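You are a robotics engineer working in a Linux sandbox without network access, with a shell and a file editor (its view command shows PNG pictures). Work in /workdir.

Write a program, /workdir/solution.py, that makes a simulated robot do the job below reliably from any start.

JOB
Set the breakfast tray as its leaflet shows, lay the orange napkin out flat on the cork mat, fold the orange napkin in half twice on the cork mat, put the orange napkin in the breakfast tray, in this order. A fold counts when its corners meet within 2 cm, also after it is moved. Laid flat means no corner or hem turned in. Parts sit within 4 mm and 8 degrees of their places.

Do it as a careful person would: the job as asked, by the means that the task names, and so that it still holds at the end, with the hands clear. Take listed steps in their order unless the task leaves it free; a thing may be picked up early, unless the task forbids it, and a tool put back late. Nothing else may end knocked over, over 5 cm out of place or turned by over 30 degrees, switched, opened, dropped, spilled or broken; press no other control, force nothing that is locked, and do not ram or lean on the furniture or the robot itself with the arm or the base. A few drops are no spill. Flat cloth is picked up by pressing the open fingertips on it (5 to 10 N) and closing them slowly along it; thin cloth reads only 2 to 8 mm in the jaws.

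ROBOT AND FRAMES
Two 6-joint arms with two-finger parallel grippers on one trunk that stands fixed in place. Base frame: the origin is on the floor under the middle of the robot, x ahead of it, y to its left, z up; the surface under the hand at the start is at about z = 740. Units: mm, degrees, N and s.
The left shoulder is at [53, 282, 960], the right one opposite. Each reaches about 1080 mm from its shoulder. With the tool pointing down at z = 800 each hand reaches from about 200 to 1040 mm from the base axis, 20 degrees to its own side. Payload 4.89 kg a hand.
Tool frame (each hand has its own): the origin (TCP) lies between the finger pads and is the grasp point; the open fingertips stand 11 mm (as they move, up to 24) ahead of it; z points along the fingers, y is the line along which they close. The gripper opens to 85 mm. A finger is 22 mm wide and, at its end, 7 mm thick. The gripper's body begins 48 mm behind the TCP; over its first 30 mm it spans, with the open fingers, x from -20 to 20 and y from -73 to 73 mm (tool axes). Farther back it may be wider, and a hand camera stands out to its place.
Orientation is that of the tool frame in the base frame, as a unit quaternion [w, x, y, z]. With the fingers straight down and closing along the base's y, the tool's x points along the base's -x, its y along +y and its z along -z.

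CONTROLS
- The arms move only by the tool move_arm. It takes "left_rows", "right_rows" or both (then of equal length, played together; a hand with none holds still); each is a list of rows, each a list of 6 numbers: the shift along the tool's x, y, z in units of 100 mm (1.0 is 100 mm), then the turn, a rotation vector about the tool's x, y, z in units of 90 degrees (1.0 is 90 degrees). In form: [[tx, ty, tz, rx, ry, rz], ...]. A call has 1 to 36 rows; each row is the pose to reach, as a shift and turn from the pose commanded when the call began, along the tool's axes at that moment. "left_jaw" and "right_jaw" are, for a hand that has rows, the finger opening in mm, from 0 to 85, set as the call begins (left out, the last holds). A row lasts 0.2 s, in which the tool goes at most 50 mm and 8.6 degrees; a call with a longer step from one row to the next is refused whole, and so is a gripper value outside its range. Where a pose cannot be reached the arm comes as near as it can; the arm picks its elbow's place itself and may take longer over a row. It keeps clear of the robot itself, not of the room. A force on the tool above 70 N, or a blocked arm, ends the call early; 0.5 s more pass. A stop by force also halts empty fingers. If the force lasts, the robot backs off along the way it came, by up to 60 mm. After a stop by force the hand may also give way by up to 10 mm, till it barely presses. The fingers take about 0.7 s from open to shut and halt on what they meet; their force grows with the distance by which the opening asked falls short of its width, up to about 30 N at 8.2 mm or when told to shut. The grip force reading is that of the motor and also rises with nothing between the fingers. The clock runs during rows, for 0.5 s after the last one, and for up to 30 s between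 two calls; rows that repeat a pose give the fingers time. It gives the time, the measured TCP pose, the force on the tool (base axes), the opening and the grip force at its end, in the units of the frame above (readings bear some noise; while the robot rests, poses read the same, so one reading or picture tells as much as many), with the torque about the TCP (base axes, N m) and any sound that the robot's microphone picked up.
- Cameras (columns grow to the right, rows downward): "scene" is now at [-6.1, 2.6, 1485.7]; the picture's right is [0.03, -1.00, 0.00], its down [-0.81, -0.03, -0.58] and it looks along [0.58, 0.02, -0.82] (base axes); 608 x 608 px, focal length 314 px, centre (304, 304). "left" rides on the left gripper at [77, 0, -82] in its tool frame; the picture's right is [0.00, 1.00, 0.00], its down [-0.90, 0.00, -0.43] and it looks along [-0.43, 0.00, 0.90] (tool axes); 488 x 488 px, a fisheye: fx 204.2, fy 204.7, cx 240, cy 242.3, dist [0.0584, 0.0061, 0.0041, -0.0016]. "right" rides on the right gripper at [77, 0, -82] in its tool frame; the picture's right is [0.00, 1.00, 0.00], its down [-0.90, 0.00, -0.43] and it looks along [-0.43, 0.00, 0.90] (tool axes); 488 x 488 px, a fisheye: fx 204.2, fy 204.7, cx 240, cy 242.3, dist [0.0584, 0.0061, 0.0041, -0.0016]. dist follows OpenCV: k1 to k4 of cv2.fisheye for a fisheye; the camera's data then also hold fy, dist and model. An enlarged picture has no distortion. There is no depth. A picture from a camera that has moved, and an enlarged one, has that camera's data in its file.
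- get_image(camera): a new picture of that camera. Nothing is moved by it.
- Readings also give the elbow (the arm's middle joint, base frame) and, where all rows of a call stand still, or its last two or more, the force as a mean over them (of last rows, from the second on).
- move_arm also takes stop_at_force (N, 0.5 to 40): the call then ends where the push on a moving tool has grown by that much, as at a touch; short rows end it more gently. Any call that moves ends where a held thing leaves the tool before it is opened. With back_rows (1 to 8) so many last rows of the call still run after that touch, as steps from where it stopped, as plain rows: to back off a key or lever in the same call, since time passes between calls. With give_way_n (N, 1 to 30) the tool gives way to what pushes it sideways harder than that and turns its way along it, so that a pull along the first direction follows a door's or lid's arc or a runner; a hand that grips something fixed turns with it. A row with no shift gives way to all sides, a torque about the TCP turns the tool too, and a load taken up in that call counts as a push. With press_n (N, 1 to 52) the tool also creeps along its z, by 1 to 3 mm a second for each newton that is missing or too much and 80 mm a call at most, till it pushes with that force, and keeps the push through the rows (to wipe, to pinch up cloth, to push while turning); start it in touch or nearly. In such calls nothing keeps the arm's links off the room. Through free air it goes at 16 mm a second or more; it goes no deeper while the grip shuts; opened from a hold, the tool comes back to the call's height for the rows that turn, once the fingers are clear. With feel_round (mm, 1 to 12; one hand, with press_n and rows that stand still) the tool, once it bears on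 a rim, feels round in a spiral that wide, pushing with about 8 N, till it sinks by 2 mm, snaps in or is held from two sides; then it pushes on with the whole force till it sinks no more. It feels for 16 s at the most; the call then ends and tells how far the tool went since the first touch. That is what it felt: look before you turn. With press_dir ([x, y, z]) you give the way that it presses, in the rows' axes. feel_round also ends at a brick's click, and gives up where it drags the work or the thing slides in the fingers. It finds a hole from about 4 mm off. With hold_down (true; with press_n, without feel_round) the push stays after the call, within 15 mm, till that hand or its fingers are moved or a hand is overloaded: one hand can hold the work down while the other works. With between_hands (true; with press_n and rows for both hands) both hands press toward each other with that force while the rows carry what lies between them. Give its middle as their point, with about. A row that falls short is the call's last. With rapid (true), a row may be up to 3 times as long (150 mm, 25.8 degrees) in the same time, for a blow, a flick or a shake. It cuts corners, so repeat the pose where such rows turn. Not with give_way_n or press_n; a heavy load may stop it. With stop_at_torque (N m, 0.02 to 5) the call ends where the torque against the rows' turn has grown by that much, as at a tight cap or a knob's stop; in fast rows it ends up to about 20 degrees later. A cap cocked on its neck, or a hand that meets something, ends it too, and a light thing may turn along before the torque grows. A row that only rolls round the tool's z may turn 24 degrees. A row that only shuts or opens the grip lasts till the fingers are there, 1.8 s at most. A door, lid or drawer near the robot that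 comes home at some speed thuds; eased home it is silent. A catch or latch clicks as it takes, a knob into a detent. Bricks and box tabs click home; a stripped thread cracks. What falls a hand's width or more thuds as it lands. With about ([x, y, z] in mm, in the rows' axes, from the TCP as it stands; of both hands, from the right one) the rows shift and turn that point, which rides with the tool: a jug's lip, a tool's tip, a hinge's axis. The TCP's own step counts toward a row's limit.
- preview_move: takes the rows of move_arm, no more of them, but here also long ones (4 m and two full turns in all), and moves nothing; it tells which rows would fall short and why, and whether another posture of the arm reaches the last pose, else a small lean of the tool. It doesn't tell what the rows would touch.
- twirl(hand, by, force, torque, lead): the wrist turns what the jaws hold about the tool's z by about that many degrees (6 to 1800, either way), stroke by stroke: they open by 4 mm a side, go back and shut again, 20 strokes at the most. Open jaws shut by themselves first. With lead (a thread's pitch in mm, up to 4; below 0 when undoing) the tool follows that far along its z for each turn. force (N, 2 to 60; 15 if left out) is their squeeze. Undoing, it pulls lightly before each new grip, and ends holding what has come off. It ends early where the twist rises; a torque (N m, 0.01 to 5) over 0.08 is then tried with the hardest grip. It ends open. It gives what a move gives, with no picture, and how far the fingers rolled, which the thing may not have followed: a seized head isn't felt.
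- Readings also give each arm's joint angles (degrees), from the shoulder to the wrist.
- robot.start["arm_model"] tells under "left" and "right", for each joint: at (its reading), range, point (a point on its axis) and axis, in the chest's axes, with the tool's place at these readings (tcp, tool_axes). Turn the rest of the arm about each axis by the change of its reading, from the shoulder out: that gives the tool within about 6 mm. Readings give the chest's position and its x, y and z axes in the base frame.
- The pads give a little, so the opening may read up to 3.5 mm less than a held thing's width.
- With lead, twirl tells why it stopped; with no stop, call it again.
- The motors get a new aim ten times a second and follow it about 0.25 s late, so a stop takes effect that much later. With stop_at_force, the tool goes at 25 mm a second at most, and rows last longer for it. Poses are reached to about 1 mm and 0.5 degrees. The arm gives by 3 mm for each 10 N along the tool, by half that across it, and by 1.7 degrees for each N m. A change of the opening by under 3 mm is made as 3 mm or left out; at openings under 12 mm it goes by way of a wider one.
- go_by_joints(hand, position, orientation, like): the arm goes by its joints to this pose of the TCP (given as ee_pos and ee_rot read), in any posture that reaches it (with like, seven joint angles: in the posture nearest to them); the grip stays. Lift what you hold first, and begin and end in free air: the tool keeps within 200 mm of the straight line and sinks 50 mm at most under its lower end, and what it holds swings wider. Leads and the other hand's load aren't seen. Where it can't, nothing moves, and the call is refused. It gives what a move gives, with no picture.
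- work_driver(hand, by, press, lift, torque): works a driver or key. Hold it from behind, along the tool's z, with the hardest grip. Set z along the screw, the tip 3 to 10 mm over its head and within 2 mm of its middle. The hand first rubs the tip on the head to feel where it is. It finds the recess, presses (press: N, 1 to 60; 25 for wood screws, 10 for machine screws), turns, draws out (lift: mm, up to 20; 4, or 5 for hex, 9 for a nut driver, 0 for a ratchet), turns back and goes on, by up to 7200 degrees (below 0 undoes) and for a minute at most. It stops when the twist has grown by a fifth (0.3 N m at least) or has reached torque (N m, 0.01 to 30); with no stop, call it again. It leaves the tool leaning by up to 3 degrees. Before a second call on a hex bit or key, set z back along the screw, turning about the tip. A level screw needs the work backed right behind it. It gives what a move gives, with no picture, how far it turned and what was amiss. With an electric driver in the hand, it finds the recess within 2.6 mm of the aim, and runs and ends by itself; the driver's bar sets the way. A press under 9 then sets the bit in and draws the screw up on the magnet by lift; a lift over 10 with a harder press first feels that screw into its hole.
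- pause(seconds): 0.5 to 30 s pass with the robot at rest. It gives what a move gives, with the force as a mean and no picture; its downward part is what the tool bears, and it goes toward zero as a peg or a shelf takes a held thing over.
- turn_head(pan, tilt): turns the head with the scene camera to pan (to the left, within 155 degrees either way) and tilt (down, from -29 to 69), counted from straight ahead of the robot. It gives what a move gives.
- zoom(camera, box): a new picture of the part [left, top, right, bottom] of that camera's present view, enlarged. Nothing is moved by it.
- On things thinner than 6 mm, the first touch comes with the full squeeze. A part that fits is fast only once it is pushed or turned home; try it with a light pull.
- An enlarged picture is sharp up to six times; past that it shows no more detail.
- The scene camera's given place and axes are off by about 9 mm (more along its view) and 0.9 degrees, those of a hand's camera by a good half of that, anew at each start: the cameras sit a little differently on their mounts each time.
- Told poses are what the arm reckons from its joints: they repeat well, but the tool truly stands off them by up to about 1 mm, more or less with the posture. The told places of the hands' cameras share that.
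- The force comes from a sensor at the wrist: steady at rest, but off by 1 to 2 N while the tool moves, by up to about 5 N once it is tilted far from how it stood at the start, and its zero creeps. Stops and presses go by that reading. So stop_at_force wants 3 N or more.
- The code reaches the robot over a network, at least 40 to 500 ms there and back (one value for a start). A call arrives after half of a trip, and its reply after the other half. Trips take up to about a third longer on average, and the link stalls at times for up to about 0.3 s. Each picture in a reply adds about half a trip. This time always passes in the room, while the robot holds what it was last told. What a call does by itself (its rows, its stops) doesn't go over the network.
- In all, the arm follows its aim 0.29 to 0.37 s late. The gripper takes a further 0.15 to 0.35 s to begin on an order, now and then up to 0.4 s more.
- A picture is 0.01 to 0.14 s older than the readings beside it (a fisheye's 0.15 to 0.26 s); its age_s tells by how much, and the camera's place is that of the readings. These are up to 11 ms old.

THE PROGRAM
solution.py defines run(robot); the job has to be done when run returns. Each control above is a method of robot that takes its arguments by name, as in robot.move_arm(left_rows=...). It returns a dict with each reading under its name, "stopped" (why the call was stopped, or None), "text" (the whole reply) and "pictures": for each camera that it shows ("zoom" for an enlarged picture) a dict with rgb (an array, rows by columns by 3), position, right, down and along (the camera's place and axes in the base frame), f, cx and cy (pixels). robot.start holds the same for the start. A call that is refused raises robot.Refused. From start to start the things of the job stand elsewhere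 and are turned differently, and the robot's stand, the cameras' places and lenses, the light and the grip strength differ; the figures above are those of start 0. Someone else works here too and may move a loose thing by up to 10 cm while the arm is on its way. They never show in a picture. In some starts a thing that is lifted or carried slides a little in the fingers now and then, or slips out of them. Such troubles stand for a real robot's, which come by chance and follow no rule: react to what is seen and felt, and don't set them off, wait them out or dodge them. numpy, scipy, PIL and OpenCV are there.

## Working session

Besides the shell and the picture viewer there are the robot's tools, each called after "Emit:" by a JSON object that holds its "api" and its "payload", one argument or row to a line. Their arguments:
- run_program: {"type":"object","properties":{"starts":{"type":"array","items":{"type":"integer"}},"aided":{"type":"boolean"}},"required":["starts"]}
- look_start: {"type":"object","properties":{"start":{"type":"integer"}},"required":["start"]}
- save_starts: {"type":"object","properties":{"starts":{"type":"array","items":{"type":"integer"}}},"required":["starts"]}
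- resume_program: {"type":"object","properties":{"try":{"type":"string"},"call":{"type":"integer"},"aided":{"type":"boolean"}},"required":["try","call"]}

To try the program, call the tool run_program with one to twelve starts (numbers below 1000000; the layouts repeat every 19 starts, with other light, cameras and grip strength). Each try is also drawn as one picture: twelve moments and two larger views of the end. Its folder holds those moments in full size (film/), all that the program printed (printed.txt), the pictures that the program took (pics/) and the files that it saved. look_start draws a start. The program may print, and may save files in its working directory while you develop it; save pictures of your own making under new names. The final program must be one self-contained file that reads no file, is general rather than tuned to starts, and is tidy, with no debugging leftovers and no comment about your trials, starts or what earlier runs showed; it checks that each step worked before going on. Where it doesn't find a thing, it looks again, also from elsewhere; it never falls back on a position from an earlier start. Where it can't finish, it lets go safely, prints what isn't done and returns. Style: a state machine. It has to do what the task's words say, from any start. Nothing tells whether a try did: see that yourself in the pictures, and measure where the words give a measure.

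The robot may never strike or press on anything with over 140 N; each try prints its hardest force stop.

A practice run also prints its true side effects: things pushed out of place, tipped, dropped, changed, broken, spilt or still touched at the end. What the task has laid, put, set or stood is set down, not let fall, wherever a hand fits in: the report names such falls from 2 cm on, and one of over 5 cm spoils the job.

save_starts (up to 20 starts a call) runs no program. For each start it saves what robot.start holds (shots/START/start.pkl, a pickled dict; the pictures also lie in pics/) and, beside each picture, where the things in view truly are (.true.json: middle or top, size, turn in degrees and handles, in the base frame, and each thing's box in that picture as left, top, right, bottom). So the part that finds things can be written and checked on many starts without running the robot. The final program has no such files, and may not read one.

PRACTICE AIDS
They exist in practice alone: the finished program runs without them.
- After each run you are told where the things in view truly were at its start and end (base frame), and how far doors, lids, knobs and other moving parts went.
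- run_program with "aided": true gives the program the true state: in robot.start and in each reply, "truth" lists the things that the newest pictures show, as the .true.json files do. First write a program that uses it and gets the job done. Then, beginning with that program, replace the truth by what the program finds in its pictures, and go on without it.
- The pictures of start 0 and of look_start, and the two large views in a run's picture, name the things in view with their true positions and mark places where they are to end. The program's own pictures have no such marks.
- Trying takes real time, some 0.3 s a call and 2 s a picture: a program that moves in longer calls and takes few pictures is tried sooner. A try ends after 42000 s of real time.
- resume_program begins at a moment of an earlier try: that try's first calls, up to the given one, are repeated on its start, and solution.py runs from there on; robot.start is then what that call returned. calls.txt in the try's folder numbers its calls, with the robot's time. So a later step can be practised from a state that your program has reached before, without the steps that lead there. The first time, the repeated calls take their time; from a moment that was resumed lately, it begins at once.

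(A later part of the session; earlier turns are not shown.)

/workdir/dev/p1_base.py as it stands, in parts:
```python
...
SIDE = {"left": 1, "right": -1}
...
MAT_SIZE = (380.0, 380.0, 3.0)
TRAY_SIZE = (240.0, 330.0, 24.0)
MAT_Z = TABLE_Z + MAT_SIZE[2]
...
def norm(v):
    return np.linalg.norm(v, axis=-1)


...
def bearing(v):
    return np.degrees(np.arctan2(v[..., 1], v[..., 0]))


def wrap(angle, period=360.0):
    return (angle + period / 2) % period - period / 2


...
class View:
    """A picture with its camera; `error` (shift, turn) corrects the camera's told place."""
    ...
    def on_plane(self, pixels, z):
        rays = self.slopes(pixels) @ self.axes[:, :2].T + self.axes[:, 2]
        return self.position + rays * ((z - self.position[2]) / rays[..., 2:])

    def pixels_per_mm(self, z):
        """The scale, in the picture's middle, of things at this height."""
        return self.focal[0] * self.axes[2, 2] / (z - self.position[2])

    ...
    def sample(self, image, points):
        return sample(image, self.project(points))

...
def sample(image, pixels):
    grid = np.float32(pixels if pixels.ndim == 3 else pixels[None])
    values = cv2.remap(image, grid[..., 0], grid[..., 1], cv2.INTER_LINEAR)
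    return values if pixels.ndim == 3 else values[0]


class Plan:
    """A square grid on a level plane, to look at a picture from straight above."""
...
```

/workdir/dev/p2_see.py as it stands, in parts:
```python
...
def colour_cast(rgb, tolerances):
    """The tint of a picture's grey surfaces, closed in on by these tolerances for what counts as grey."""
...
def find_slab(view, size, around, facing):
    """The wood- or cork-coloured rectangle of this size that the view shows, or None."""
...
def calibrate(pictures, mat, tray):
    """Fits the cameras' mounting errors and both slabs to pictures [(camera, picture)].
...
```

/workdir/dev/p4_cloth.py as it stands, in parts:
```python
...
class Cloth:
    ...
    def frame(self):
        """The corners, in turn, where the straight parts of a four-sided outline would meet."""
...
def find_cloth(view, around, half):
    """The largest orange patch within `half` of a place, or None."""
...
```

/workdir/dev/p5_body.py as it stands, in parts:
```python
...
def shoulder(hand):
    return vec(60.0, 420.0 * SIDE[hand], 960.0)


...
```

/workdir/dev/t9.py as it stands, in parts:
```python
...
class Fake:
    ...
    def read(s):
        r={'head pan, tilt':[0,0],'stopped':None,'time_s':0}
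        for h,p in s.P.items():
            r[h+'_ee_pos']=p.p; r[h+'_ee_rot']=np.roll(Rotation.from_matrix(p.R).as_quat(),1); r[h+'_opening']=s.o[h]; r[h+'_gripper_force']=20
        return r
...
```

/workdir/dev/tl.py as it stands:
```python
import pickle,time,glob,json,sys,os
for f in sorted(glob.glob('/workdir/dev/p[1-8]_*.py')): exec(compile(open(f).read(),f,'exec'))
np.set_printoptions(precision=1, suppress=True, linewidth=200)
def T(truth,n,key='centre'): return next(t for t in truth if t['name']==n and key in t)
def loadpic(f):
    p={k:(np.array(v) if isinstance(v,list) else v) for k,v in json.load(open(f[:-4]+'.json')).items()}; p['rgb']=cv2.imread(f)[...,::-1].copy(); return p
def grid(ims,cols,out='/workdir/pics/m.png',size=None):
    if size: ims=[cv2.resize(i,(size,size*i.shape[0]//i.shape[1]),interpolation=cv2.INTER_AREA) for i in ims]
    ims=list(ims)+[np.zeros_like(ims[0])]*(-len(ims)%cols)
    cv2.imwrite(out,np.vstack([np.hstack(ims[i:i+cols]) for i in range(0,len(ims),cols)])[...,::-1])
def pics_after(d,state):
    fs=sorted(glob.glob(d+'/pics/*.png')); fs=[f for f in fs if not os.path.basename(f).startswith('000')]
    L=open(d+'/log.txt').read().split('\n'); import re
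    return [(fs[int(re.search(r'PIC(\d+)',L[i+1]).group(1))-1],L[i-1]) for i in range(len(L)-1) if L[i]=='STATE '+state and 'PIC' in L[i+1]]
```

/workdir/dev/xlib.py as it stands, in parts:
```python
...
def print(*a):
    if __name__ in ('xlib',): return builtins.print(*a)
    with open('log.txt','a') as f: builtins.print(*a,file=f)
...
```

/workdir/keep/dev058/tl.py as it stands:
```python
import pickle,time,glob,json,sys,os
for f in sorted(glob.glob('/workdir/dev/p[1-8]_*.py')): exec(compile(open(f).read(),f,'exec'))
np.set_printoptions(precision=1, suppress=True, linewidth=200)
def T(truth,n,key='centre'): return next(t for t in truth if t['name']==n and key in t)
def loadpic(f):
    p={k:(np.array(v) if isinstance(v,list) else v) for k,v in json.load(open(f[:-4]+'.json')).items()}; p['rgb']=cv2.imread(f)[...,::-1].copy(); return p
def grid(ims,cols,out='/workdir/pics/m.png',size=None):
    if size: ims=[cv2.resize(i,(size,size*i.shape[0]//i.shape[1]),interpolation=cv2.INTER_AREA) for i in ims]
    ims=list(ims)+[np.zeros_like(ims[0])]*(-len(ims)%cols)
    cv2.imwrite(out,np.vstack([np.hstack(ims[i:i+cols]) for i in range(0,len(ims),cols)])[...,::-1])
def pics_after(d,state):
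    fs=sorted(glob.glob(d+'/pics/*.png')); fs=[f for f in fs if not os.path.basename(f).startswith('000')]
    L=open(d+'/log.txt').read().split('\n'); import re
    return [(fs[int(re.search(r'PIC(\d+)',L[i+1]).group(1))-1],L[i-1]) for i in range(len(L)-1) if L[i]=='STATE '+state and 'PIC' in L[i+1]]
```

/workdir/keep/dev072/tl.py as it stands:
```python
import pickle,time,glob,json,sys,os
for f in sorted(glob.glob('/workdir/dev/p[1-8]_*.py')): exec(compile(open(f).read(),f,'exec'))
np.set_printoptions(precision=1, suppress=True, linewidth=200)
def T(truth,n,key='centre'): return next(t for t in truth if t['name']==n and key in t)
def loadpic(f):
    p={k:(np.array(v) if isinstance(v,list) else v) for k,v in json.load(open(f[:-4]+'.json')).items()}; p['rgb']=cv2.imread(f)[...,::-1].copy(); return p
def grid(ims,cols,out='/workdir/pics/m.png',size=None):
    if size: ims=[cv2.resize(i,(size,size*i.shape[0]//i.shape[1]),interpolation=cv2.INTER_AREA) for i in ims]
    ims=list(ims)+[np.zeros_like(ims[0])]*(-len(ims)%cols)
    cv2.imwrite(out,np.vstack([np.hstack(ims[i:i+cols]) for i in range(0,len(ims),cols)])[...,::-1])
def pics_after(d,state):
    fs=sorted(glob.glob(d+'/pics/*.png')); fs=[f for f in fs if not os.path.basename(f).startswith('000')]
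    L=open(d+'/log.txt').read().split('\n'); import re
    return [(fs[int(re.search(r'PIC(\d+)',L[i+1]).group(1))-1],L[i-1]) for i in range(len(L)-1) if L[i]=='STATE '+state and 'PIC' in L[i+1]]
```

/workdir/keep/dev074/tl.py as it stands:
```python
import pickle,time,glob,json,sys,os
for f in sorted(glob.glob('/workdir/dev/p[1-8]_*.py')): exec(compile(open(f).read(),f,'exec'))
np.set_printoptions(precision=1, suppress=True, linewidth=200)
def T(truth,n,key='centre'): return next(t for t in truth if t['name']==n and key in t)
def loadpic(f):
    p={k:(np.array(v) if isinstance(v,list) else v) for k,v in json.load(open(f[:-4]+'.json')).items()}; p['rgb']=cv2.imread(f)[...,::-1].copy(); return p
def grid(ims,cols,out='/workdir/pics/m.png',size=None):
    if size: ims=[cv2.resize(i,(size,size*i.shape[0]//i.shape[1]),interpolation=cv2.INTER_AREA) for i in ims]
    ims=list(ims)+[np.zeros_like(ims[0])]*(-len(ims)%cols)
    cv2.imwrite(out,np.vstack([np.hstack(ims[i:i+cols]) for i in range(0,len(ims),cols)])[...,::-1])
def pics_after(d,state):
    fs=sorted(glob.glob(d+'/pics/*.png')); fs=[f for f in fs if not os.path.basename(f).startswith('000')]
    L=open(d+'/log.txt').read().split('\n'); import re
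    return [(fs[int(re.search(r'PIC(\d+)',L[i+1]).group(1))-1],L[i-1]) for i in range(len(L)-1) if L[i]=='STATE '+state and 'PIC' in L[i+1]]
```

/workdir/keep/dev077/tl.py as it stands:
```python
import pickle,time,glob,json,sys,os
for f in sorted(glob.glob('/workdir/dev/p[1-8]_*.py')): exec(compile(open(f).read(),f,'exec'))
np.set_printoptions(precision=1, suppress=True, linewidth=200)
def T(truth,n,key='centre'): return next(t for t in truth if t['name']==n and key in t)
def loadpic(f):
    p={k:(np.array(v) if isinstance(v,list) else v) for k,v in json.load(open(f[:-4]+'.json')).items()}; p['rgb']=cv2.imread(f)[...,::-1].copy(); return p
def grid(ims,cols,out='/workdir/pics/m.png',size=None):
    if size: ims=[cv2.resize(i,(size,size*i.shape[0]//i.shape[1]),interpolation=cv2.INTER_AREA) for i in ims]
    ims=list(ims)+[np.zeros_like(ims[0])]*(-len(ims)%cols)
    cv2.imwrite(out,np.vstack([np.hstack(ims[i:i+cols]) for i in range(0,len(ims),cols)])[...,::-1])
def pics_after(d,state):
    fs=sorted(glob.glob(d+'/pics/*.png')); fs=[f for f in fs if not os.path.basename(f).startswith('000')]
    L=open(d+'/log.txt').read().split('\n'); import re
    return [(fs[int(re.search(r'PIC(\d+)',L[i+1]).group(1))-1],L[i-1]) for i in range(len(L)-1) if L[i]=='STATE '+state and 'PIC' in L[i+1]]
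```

View /workdir/pics/m.png

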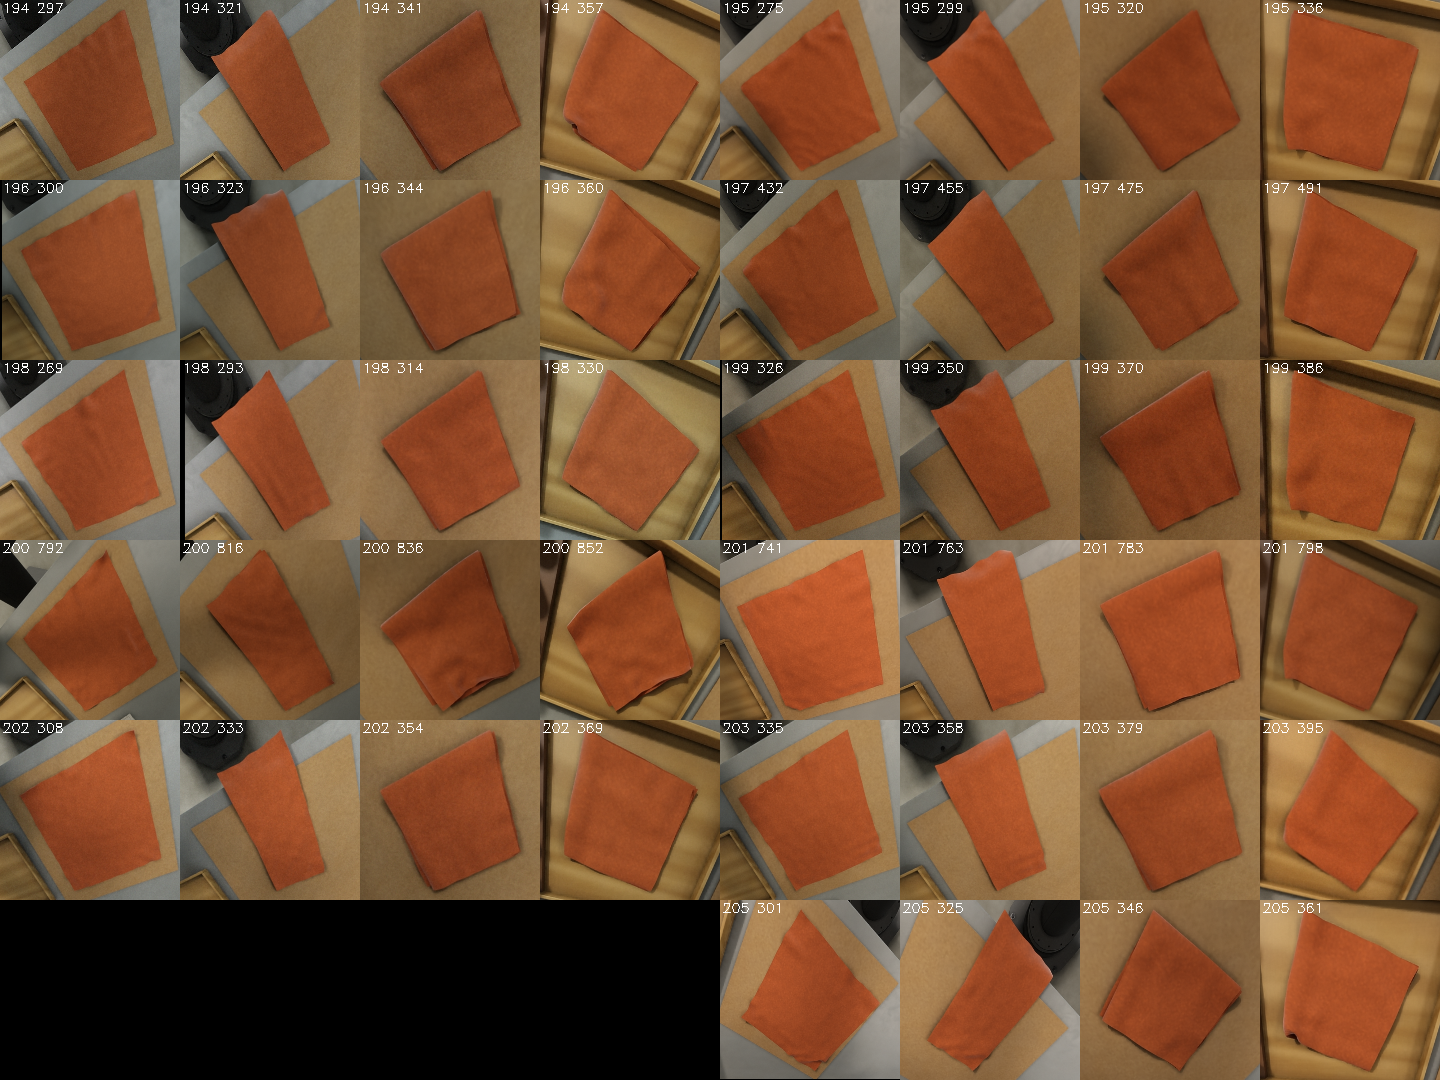

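```bash
cd /workdir; cat dev/p2_see.py; cat cu.py lagt.py | head -70
```

```text
# ----------------------------------------------------- colours and outlines

def colour_cast(rgb, tolerances):
    """The tint of a picture's grey surfaces, closed in on by these tolerances for what counts as grey."""
    pixels, cast = np.float32(rgb[::2, ::2]).reshape(-1, 3), np.ones(3, np.float32)
    pixels = pixels[(pixels.max(1) > 60) & (pixels.max(1) < 245)]
    for tolerance in tolerances:
        grey = pixels[(pixels / cast).min(1) > (1 - tolerance) * (pixels / cast).max(1)]
        if len(grey) > 500:
            cast = np.median(grey / grey.mean(1, keepdims=True), axis=0)
    return cast


class Colours:
    """A picture's colours, with the cast of its grey surfaces taken out."""

    def __init__(self, rgb):
        image = cv2.GaussianBlur(np.float32(rgb), (0, 0), 0.8)
        image /= colour_cast(image, (0.22,))
        self.hue, self.saturation, self.value = cv2.split(cv2.cvtColor(image, cv2.COLOR_RGB2HSV))
        self.image, self.light, self.warmth = image, image.mean(-1), image[..., 0] - image[..., 2]

    def mask(self, low_hue, high_hue, saturation):
        in_range = (self.hue - low_hue) % 360 < high_hue - low_hue
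        return np.uint8(in_range & (self.saturation > saturation) & (self.value > 25))


def disc(radius):
    return cv2.getStructuringElement(cv2.MORPH_ELLIPSE, (2 * int(radius) + 1,) * 2)


def outlines(mask):
    found, _ = cv2.findContours(mask, cv2.RETR_EXTERNAL, cv2.CHAIN_APPROX_NONE)
    return sorted(found, key=cv2.contourArea, reverse=True)


def match_edges(view, image, vertices, reach, spacing=3.0):
    """Finds where `image` falls off within `reach` of a convex body's outline, its shaded foot left out.

    Gives the outline points as weights on the vertices, their outward normals,
    the matching pixels, and the share of the outline that was matched.
    """
    pixels = view.project(vertices)
    hull = cv2.convexHull(np.float32(pixels), returnPoints=False).ravel()
    weights, normals = [], []
    for a, b in zip(hull, np.roll(hull, -1)):
        side = pixels[b] - pixels[a]
        count = int(np.clip(norm(side) / spacing, 1, 120))
        part = np.zeros((count, len(vertices)))
        part[:, b] = (np.arange(count) + 0.5) / count
        part[:, a] = 1 - part[:, b]
        normal = unit(vec(side[1], -side[0]))
        weights.append(part)
        normals.append(np.tile(normal * np.sign(normal @ (pixels[a] - pixels.mean(0))), (count, 1)))
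    weights, normals = np.vstack(weights), np.vstack(normals)
    start = view.project(weights @ vertices)
    reach = max(1.5, reach * view.pixels_per_mm(vertices[:, 2].max()))
    steps = np.arange(-reach - 1, reach + 1.1, 0.5)
    fall = -np.gradient(sample(image, start[:, None] + steps[:, None] * normals[:, None]), axis=1)
    best = np.argmax(fall[:, 1:-1], axis=1) + 1
    before, peak, after = (fall[np.arange(len(best)), best + k] for k in (-1, 0, 1))
    offset = steps[best] + 0.25 * (after - before) / np.maximum(2 * peak - before - after, 1e-6)
    found = start + offset[:, None] * normals
    heights = weights @ vertices[:, 2]
    clear = (heights > vertices[:, 2].max() - 4) | (heights > TABLE_Z + 20)
    good = clear & (peak > 1.5) & (peak >= np.maximum(before, after)) & view.holds(found, 4)
    return weights[good], normals[good], found[good], good.sum() / max(clear.sum(), 1)


def fit_outlines(model, start, spread, reaches):
    """Fits parameters so that the bodies of model(x) = [(view, image, vertices)] meet their edges.

    `spread` is how far each parameter is expected to stray from `start`.
    Gives the parameters and, for each body, the share of its outline that was seen.
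    """
    x = start
    for reach in reaches:
        matches = [match_edges(*body, reach) for body in model(x)]

        def residuals(y):
            gaps = [np.sum((view.project(weights @ vertices) - pixels) * normals, 1)
                    for (view, _, vertices), (weights, normals, pixels, _) in zip(model(y), matches)]
            gaps = np.concatenate(gaps)
            soft = max(0.5, reach / 2)
            return np.r_[gaps / (1 + (gaps / soft) ** 2) ** 0.4, 2.0 * (y - start) / spread]

        x = least_squares(residuals, x, x_scale=spread, max_nfev=12).x
    return x, [match_edges(*body, 0.7)[3] for body in model(x)]


# ------------------------------------------------------------ mat and tray

def find_slab(view, size, around, facing):
    """The wood- or cork-coloured rectangle of this size that the view shows, or None."""
    plan = Plan(at_height(around, TABLE_Z + size[2] / 2), 800, 3.0)
    mask = view.sample(Colours(view.rgb).mask(20, 50, 0.3), plan.points)
    mask = cv2.morphologyEx(cv2.morphologyEx(mask, cv2.MORPH_CLOSE, disc(1)), cv2.MORPH_OPEN, disc(11))
    best, least = None, 0.2
    for outline in outlines(mask):
        cell, sides, angle = cv2.minAreaRect(outline)
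        if cv2.contourArea(outline) < 0.7 * sides[0] * sides[1]:
            continue
        yaw = facing + wrap(angle - facing, 90.0)
        if abs(wrap(yaw - angle, 180.0)) > 45:
            sides = sides[::-1]
        misfit = np.abs(np.log(vec(*sides) * plan.step / size[:2])).max()
        if misfit < least:
            best, least = Slab(size, *plan.point(cell)[:2], yaw), misfit
    return best


def refine_slab(view, slab, reaches=(12, 4, 1.5)):
    """The slab fitted to its edges in the view, and the share of them that was seen."""
    warmth = Colours(view.rgb).warmth
    place, seen = fit_outlines(lambda x: [(view, warmth, Slab(slab.size, *x).vertices())],
                               slab.place, vec(30, 30, 8), reaches)
    return Slab(slab.size, *place), seen[0]


def calibrate(pictures, mat, tray):
    """Fits the cameras' mounting errors and both slabs to pictures [(camera, picture)].

    Gives the errors by camera, the mat, the tray, and how much of the worse seen outline was matched.
    """
    cameras = sorted({camera for camera, _ in pictures})
    warmths = [Colours(picture["rgb"]).warmth for _, picture in pictures]

    def unpack(x):
        return dict(zip(cameras, x[6:].reshape(-1, 6))), Slab(MAT_SIZE, *x[:3]), Slab(TRAY_SIZE, *x[3:6])

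    def model(x):
        errors, *slabs = unpack(x)
        views = [View(picture, errors[camera]) for camera, picture in pictures]
        return [(view, warmth, slab.vertices()) for view, warmth in zip(views, warmths) for slab in slabs]

    start = np.r_[mat.place, tray.place, np.zeros(6 * len(cameras))]
    spread = np.r_[(30, 30, 5) * 2, (5, 5, 7, 0.6, 0.6, 0.6) * len(cameras)]
    x, seen = fit_outlines(model, start, spread, (22, 14, 7, 3, 1.5, 1))
    return (*unpack(x), min(max(seen[0::2]), max(seen[1::2])))


import glob,re,sys,json,pickle,numpy as np,os
for run in sys.argv[1:]:
  for d in sorted(glob.glob('runs/%s_*'%run)):
    if not os.path.exists(d+'/cal.pkl'): continue
    L=open(d+'/log.txt').read().split('\n'); st=prev=''; nap=None; out=[]
    m=pickle.load(open(d+'/cal.pkl','rb'))[1]; a=np.radians(m[2]); R=np.array([[np.cos(a),np.sin(a),0],[-np.sin(a),np.cos(a),0],[0,0,1]])
    for l in L:
        if l.startswith('STATE'): prev,st=st,l.split()[1]
        elif l.startswith('     nap'): nap=np.array(json.loads(l[9:l.rindex(']')+1]))+.5; op=l[l.rindex(']')+1:].split()[0]
        elif l.startswith('RESULT inspect') and prev in('slide_back','inspect_corners'):
            c=(nap-[m[0],m[1],744])@R.T; o=[np.argmax((c-c.mean(0))[:,:2]@v) for v in ((1,-1),(1,1),(-1,1),(-1,-1))]; c=c[o]
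            z=c[:,0]+1j*c[:,1]; S=146*np.array([1-1j,1+1j,-1+1j,-1-1j]); w=np.ones(4)
            for _ in range(20):
                zc,sc=np.average(z,weights=w),np.average(S,weights=w); r=np.sum(w*(z-zc)*np.conj(S-sc)); r/=abs(r); e=abs(z-zc-r*(S-sc)); w=1/(e**2+9)
            g=re.search(r'gaps \[(.*?)\]',l).group(1).split()
            out.append(' '.join('%d:%2d/%-2d'%(o[k],e[k],c[k,2]) for k in range(4))+' op%s v%.0f'%(op,max(map(float,g))))
        elif l.startswith('GAPS') and out: out[-1]+=' '+l[16:].strip()
        elif l.startswith('RESULT press_top') or l.startswith('RESULT check_served') or l.startswith('RESULT fold_twice'):
            D=np.linalg.norm(nap[:,None]-nap[None],axis=2).max(); out[-1]+=' >%.0f'%D
    if out: print(d[5:8],d.split('start')[1].ljust(3),'\n        '.join(out))
import glob,re,sys,json,pickle,numpy as np,os
np.set_printoptions(precision=0,suppress=True,linewidth=200); A=[]
for run in sys.argv[1:]:
  for d in sorted(glob.glob('runs/%s_*'%run)):
    if not os.path.exists(d+'/cal.pkl'): continue
    L=open(d+'/log.txt').read().split('\n'); st=''; rows={}
    m=pickle.load(open(d+'/cal.pkl','rb'))[1]; a=np.radians(m[2]); R=np.array([[np.cos(a),np.sin(a),0],[-np.sin(a),np.cos(a),0],[0,0,1]])
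    for l in L:
        if l.startswith('STATE'):
            st=l.split()[1]
            if st=='fold_once': c=(nap-[m[0],m[1],744])@R.T; order=[np.argmax(c[:,0]*p+c[:,1]*q) for p,q in ((1,-1),(1,1),(-1,1),(-1,-1))]
        elif l.startswith('     nap'): nap=np.array(json.loads(l[9:l.rindex(']')+1]))+.5
        elif '-> cloth' in l and st in('fold_twice','press_top_corner','check_served'):
            P=np.array([p for p,_ in eval(l[l.index('['):])]); c=nap[order]; tip=c[:2,:2].mean(0)
            P=P[np.linalg.norm(P-tip,axis=1)>60]; D=np.linalg.norm(P-tip,axis=1)
            ang=[]
            far=P[np.argmax(D)]; b0=np.arctan2(*(tip-far)[::-1])
            if D.max()<180: S=P.mean(0); b0=np.arctan2(*(tip-S)[::-1])
            b=b0-np.pi/4; Q=np.array([[np.cos(b),np.sin(b),0],[-np.sin(b),np.cos(b),0],[0,0,1]])
            rows[st]=((c-c[0])@Q.T)[1:].ravel()
    if 'check_served' in rows:
        f=rows.get('press_top_corner',rows['fold_twice']); s=rows['check_served']; A.append(np.r_[f,s]); print(d[5:8],d.split('start')[1].ljust(3),f,s,(s-f)[3:5])
A=np.array(A); print('median',np.median(A,0).reshape(2,9)); print('sd',A.std(0).reshape(2,9))
```

```bash
cd /workdir; cat > dev/t35.py <<'E'
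exec(open('/workdir/dev/tl.py').read())
from multiprocessing import Pool
def pic(f):
    p=loadpic(f); p['rgb']=p['rgb']/colour_cast(cv2.blur(p['rgb'],(3,3)),(0.3,0.22,0.22)); return p
def calib(d):
    if os.path.exists(d+'/cal2.pkl'): return pickle.load(open(d+'/cal2.pkl','rb'))
    fs=sorted(glob.glob(d+'/pics/*.png'))[3:]
    casts={}
    L=[f for f in fs if 'left' in f][0]; R=[f for f in fs if 'right' in f][0]
    for h,f in (('left',L),('right',R)): casts[h]=colour_cast(cv2.blur(loadpic(f)['rgb'],(3,3)),(0.3,0.22,0.22))
    def P(f,h): p=loadpic(f); p['rgb']=p['rgb']/casts[h]; return p
    s=int(d.split('start')[1])%19; fac=-45 if s==14 else 0
    v=View(P(L,'left')); mat=find_slab(v,MAT_SIZE,v.position,fac); v=View(P(R,'right')); tray=find_slab(v,TRAY_SIZE,v.position,fac)
    Z=[f for f in fs if 'zoom' in f][:8]; H=['right','left']+['left','right']*3
    e,mat,tray,seen=calibrate([(h,P(f,h)) for h,f in zip(H,Z)],mat,tray)
    r=(e,mat.place,tray.place,casts); pickle.dump(r,open(d+'/cal2.pkl','wb')); return r
def hand_of(p,mat):
    return None
def one(d):
    try: e,m,t,casts=calib(d)
    except Exception as x: return d,str(x)
    out=[]
    for f in sorted(glob.glob(d+'/pics/*_zoom.png'))[30:]:
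        p=loadpic(f); v=View(p)
        if v.position[2]<1050: continue
        c=v.on_plane(np.array([244.,244.]),MAT_Z); half=244/v.pixels_per_mm(MAT_Z)
        if half<130 or norm(c)>1500: continue
        # which hand: tool x is opposite to the heading from the shoulder
        yaw=bearing(v.axes[:,1]); h=min(SIDE,key=lambda h:abs(wrap(bearing(v.position-shoulder(h))-yaw)))
        v=View({**p,'rgb':p['rgb']/casts[h]},e[h]); cl=find_cloth(v,c,330)
        if cl and cl.area>.9*292**2:
            fr=cl.frame(); out.append('%s%s %.0f'%(os.path.basename(f)[:3],h[0],norm(fr-np.roll(fr,1,0)).mean()))
    return d,'L %s R %s '%(e['left'][:3],e['right'][:3])+' '.join(out[-2:])
if __name__=='__main__':
  ds=sorted(sum((glob.glob('/workdir/runs/%s_*'%r) for r in sys.argv[1:]),[]))
  with Pool(6) as p:
    for d,s in p.map(one,ds): print(d.split('start')[1],s)
E
time python3 dev/t35.py 074 077; python3 lagt.py 072 073 | tail -25
```

```text
163 L [ 1.5 -1.1 -1.6] R [ 3.1 -1.   4.8] 363l 295
164 L [-2.1  4.   8.4] R [-3.4  4.1 -3.8] 355l 297
165 L [ 3.   3.2 -2.5] R [ 8.   0.8 -5.4] 378l 297 397l 297
166 L [-7.2  3.2  0.3] R [ 5.5  1.3 -2.8] 271r 292
167 L [-2.5  3.  -3.6] R [-0.7 -1.7 -1.9] 467r 296 482r 296
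168 L [1.  0.2 5.8] R [-1.2  0.   3.2] 425l 289 440l 290
169 L [ 2.9 -1.5 -1.3] R [  1.9  -5.1 -13.1] 239l 295 254l 295
170 L [-4.4 -3.3 -3.9] R [0.4 5.9 0.5] 
171 L [ 1.8 -6.   0.1] R [ 1.8  0.9 -3.9] 416l 294
172 L [ 3.4  2.2 -2.6] R [-0.1  4.8 -5.1] 399l 295 414l 295
173 L [ 0.4 -1.   7.6] R [-1.5  2.5 -0.1] 318r 296 333r 296
174 L [ 5.   7.1 -4. ] R [  1.7  -0.2 -10.4] 299l 296
194 L [-2.8  7.7 -3.1] R [ 1.6 -2.9 -9. ] 297l 297
195 L [-3.6 -0.6  1.8] R [ -4.9  -0.8 -11.9] 260l 295 275l 295
196 L [ 1.5 -2.9  8.4] R [ 1.7 -3.1 -0.3] 280l 298 300l 298
197 L [-2.5  4.  -4.9] R [ 0.6  0.4 -3.9] 417l 297 432l 297
198 L [ 1.6  3.  -8.4] R [ 3.8  3.8 -6.3] 254l 295 269l 295
199 L [ 2.9  0.9 -2.6] R [2.1 0.3 6.8] 280l 292 326l 297
200 L [-2.3 -3.4  1.2] R [  1.3   1.  -13.8] 776l 296 792l 296
201 L [-1.3  0.9 -1.1] R [-2.3 -2.4 -2.3] 726l 297 741l 298
202 L [ 0.1 -4.8  0.6] R [ 2.5  0.8 -0. ] 289l 297 308l 298
203 L [-2.6 -2.1 -4.7] R [ 3.4 -2.5  5.7] 320l 295 335l 295
204 L [-2.3 -3.1 12.1] R [-0.8  2.   6.6] 
205 L [0.4 3.1 1.9] R [ 0.3  1.1 -4.5] 282r 293 301r 293
072 1010 [ 3.  3.  0.  8.  5.  1.  8. -0.  2.] [2. 1. 0. 5. 4. 1. 2. 4. 2.] [-3. -1.]
072 133 [ 6. -0.  1. 11.  6.  3.  3. -9.  3.] [  2.  -2.   0.   5.   3.   3.  -6. -13.   3.] [-7. -4.]
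072 134 [-2.  1.  1.  9. 10.  4.  5.  6.  7.] [-2. -0.  1.  8.  6.  5.  4.  4.  7.] [-2. -3.]
072 135 [  2.   2.   0.  -0. -11.   7.   9.  -1.   5.] [  1.  -0.   1.  -8. -12.   7.   0.   2.   5.] [-8. -1.]
072 136 [18. 16. -1. 27.  8. -1. 27.  2.  6.] [19. 15.  0. 26.  9.  1. 21.  3.  6.] [-1.  1.]
072 137 [ 12.  -0.   0.  18.   1.   8.  12. -21.  19.] [  8.  -3.   0.   4.  -3.  10.   3. -22.  19.] [-15.  -5.]
072 138 [ 2.  1.  0.  7. 10.  1.  0.  1.  3.] [ 0. -1.  0.  2.  6.  1. -3.  2.  2.] [-5. -4.]
072 139 [3. 1. 1. 4. 7. 3. 5. 2. 5.] [ 2. -0.  2.  3.  6.  3.  2.  4.  5.] [-1. -1.]
072 140 [3. 1. 1. 0. 8. 1. 0. 7. 2.] [ 0.  0.  1. -2.  8.  1. -6.  9.  2.] [-2. -0.]
072 143 [ 1.  2.  0.  7.  4. 11.  4.  8. 11.] [-2. -0.  1.  1.  3. 12. -0.  6. 11.] [-7. -1.]
072 500107 [ 7.  1.  1. 11.  0.  1. 14. -2.  2.] [ 4. -1.  1.  5. -0.  2.  3.  3.  3.] [-6. -1.]
073 141 [11.  5. -1.  7. -0.  5.  0.  0. -1.] [ 7.  2. -1.  2.  2.  5.  0.  1. -1.] [-5.  2.]
073 142 [-3.  9.  0.  4.  9.  2. -6.  1. -2.] [-5.  7.  0. -2.  9.  2. -4.  2. -1.] [-6.  0.]
073 144 [-4. -4. -7. -3.  1. -7.  2.  4. -2.] [-0.  1. -3. -0.  4. -3. -1.  2. -1.] [3. 3.]
073 145 [ 2. -2. -5.  0.  4. -4.  8.  7. -5.] [ 4.  0. -5.  3.  4. -5.  6.  4. -5.] [2. 0.]
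073 148 [ 9. 10. -1.  1.  6.  5.  4. -1. -1.] [ 3.  8.  2. -3.  7.  5.  2. -0.  0.] [-4.  1.]
073 150 [-0.  5.  0. -6.  3.  8.  3. -2.  0.] [-2.  6.  0. -6.  4.  8.  2. -2.  0.] [-0.  1.]
073 151 [-7.  5. -1. -5.  4. -1. -1.  2. -3.] [-3.  4.  0. -8.  8.  0. -1.  4. -2.] [-3.  4.]
073 154 [ 2. -3. -8.  3.  1. -8.  3.  5.  2.] [10. -2. -9. 10. -0. -9.  7.  2.  3.] [ 7. -1.]
073 162 [ 26.  -6. -15.  23.  -0. -14.  38. -41. -16.] [ 15.   5. -22.   9.   8. -21.  26. -36. -19.] [-14.   8.]
median [[3. 1. 0. 6. 4. 2. 4. 1. 2.]
 [2. 0. 0. 2. 4. 2. 2. 2. 2.]]
sd [[ 8.  5.  4.  8.  5.  6. 10. 11.  7.]
 [ 6.  4.  5.  7.  5.  7.  8. 10.  7.]]
real	1m33.579s
user	2m52.706s
sys	0m5.925s
```

```bash
cd /workdir; cat > dev/t36.py <<'E'
exec(open('/workdir/dev/t35.py').read().split("def one")[0])
ims=[]
for s,ks in ((196,(340,344,360)),(200,(833,836,852)),(202,(351,354,369)),(194,(338,341,357))):
    d='/workdir/runs/077_start%d'%s; e,m,t,casts=calib(d)
    fs=sorted(glob.glob(d+'/pics/*_zoom.png'))[-4:]; fs=[fs[0],fs[1],fs[3]]
    for f in fs:
        p=loadpic(f); v=View(p); c=v.on_plane(np.array([244.,244.]),MAT_Z); cl=find_cloth(v,c,200)
        pl=Plan(cl.centre,115,0.6); im=v.sample(np.float32(p['rgb']),pl.points)[::-1]
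        im=np.uint8(np.clip(im*1.25,0,255)).copy(); cv2.putText(im,'%d %s'%(s,os.path.basename(f)[:3]),(2,14),0,.5,(255,255,255),1); ims.append(im)
grid(ims,6,size=260)
E
python3 dev/t36.py
```

```text
(no output)
```

View /workdir/pics/m.png

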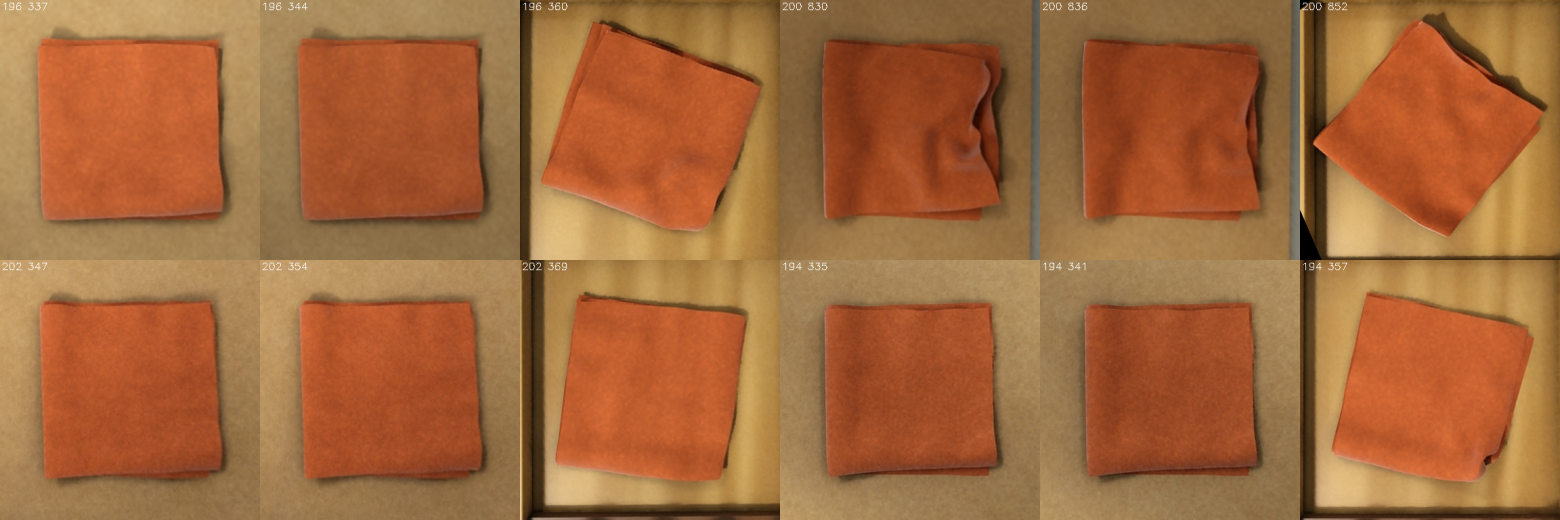

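```bash
cd /workdir; cat > dev/t37.py <<'E'
exec(open('/workdir/dev/t35.py').read().split("def one")[0])
ims=[]
d='/workdir/runs/%s'%sys.argv[1]; lo=int(sys.argv[2]); hi=int(sys.argv[3])
for f in sorted(glob.glob(d+'/pics/*_zoom.png')):
    k=int(os.path.basename(f).split('_')[0])
    if not lo<=k<=hi: continue
    p=loadpic(f); v=View(p); c=v.on_plane(np.array([244.,244.]),MAT_Z); 
    if v.position[2]>1000:
        cl=find_cloth(v,c,330)
        if not cl: continue
        pl=Plan(cl.centre,210,1.6); im=v.sample(np.float32(p['rgb']),pl.points).transpose(1,0,2)[::-1,::-1]
    elif len(sys.argv)>4: im=p['rgb']
    else: continue
    im=cv2.resize(np.uint8(np.clip(im*1.2,0,255)),(200,200),interpolation=cv2.INTER_AREA); cv2.putText(im,'%d'%k,(2,14),0,.5,(255,255,255),1); ims.append(im)
grid(ims,7)
E
python3 dev/t37.py 077_start201 440 760 all
```

```text
(no output)
```

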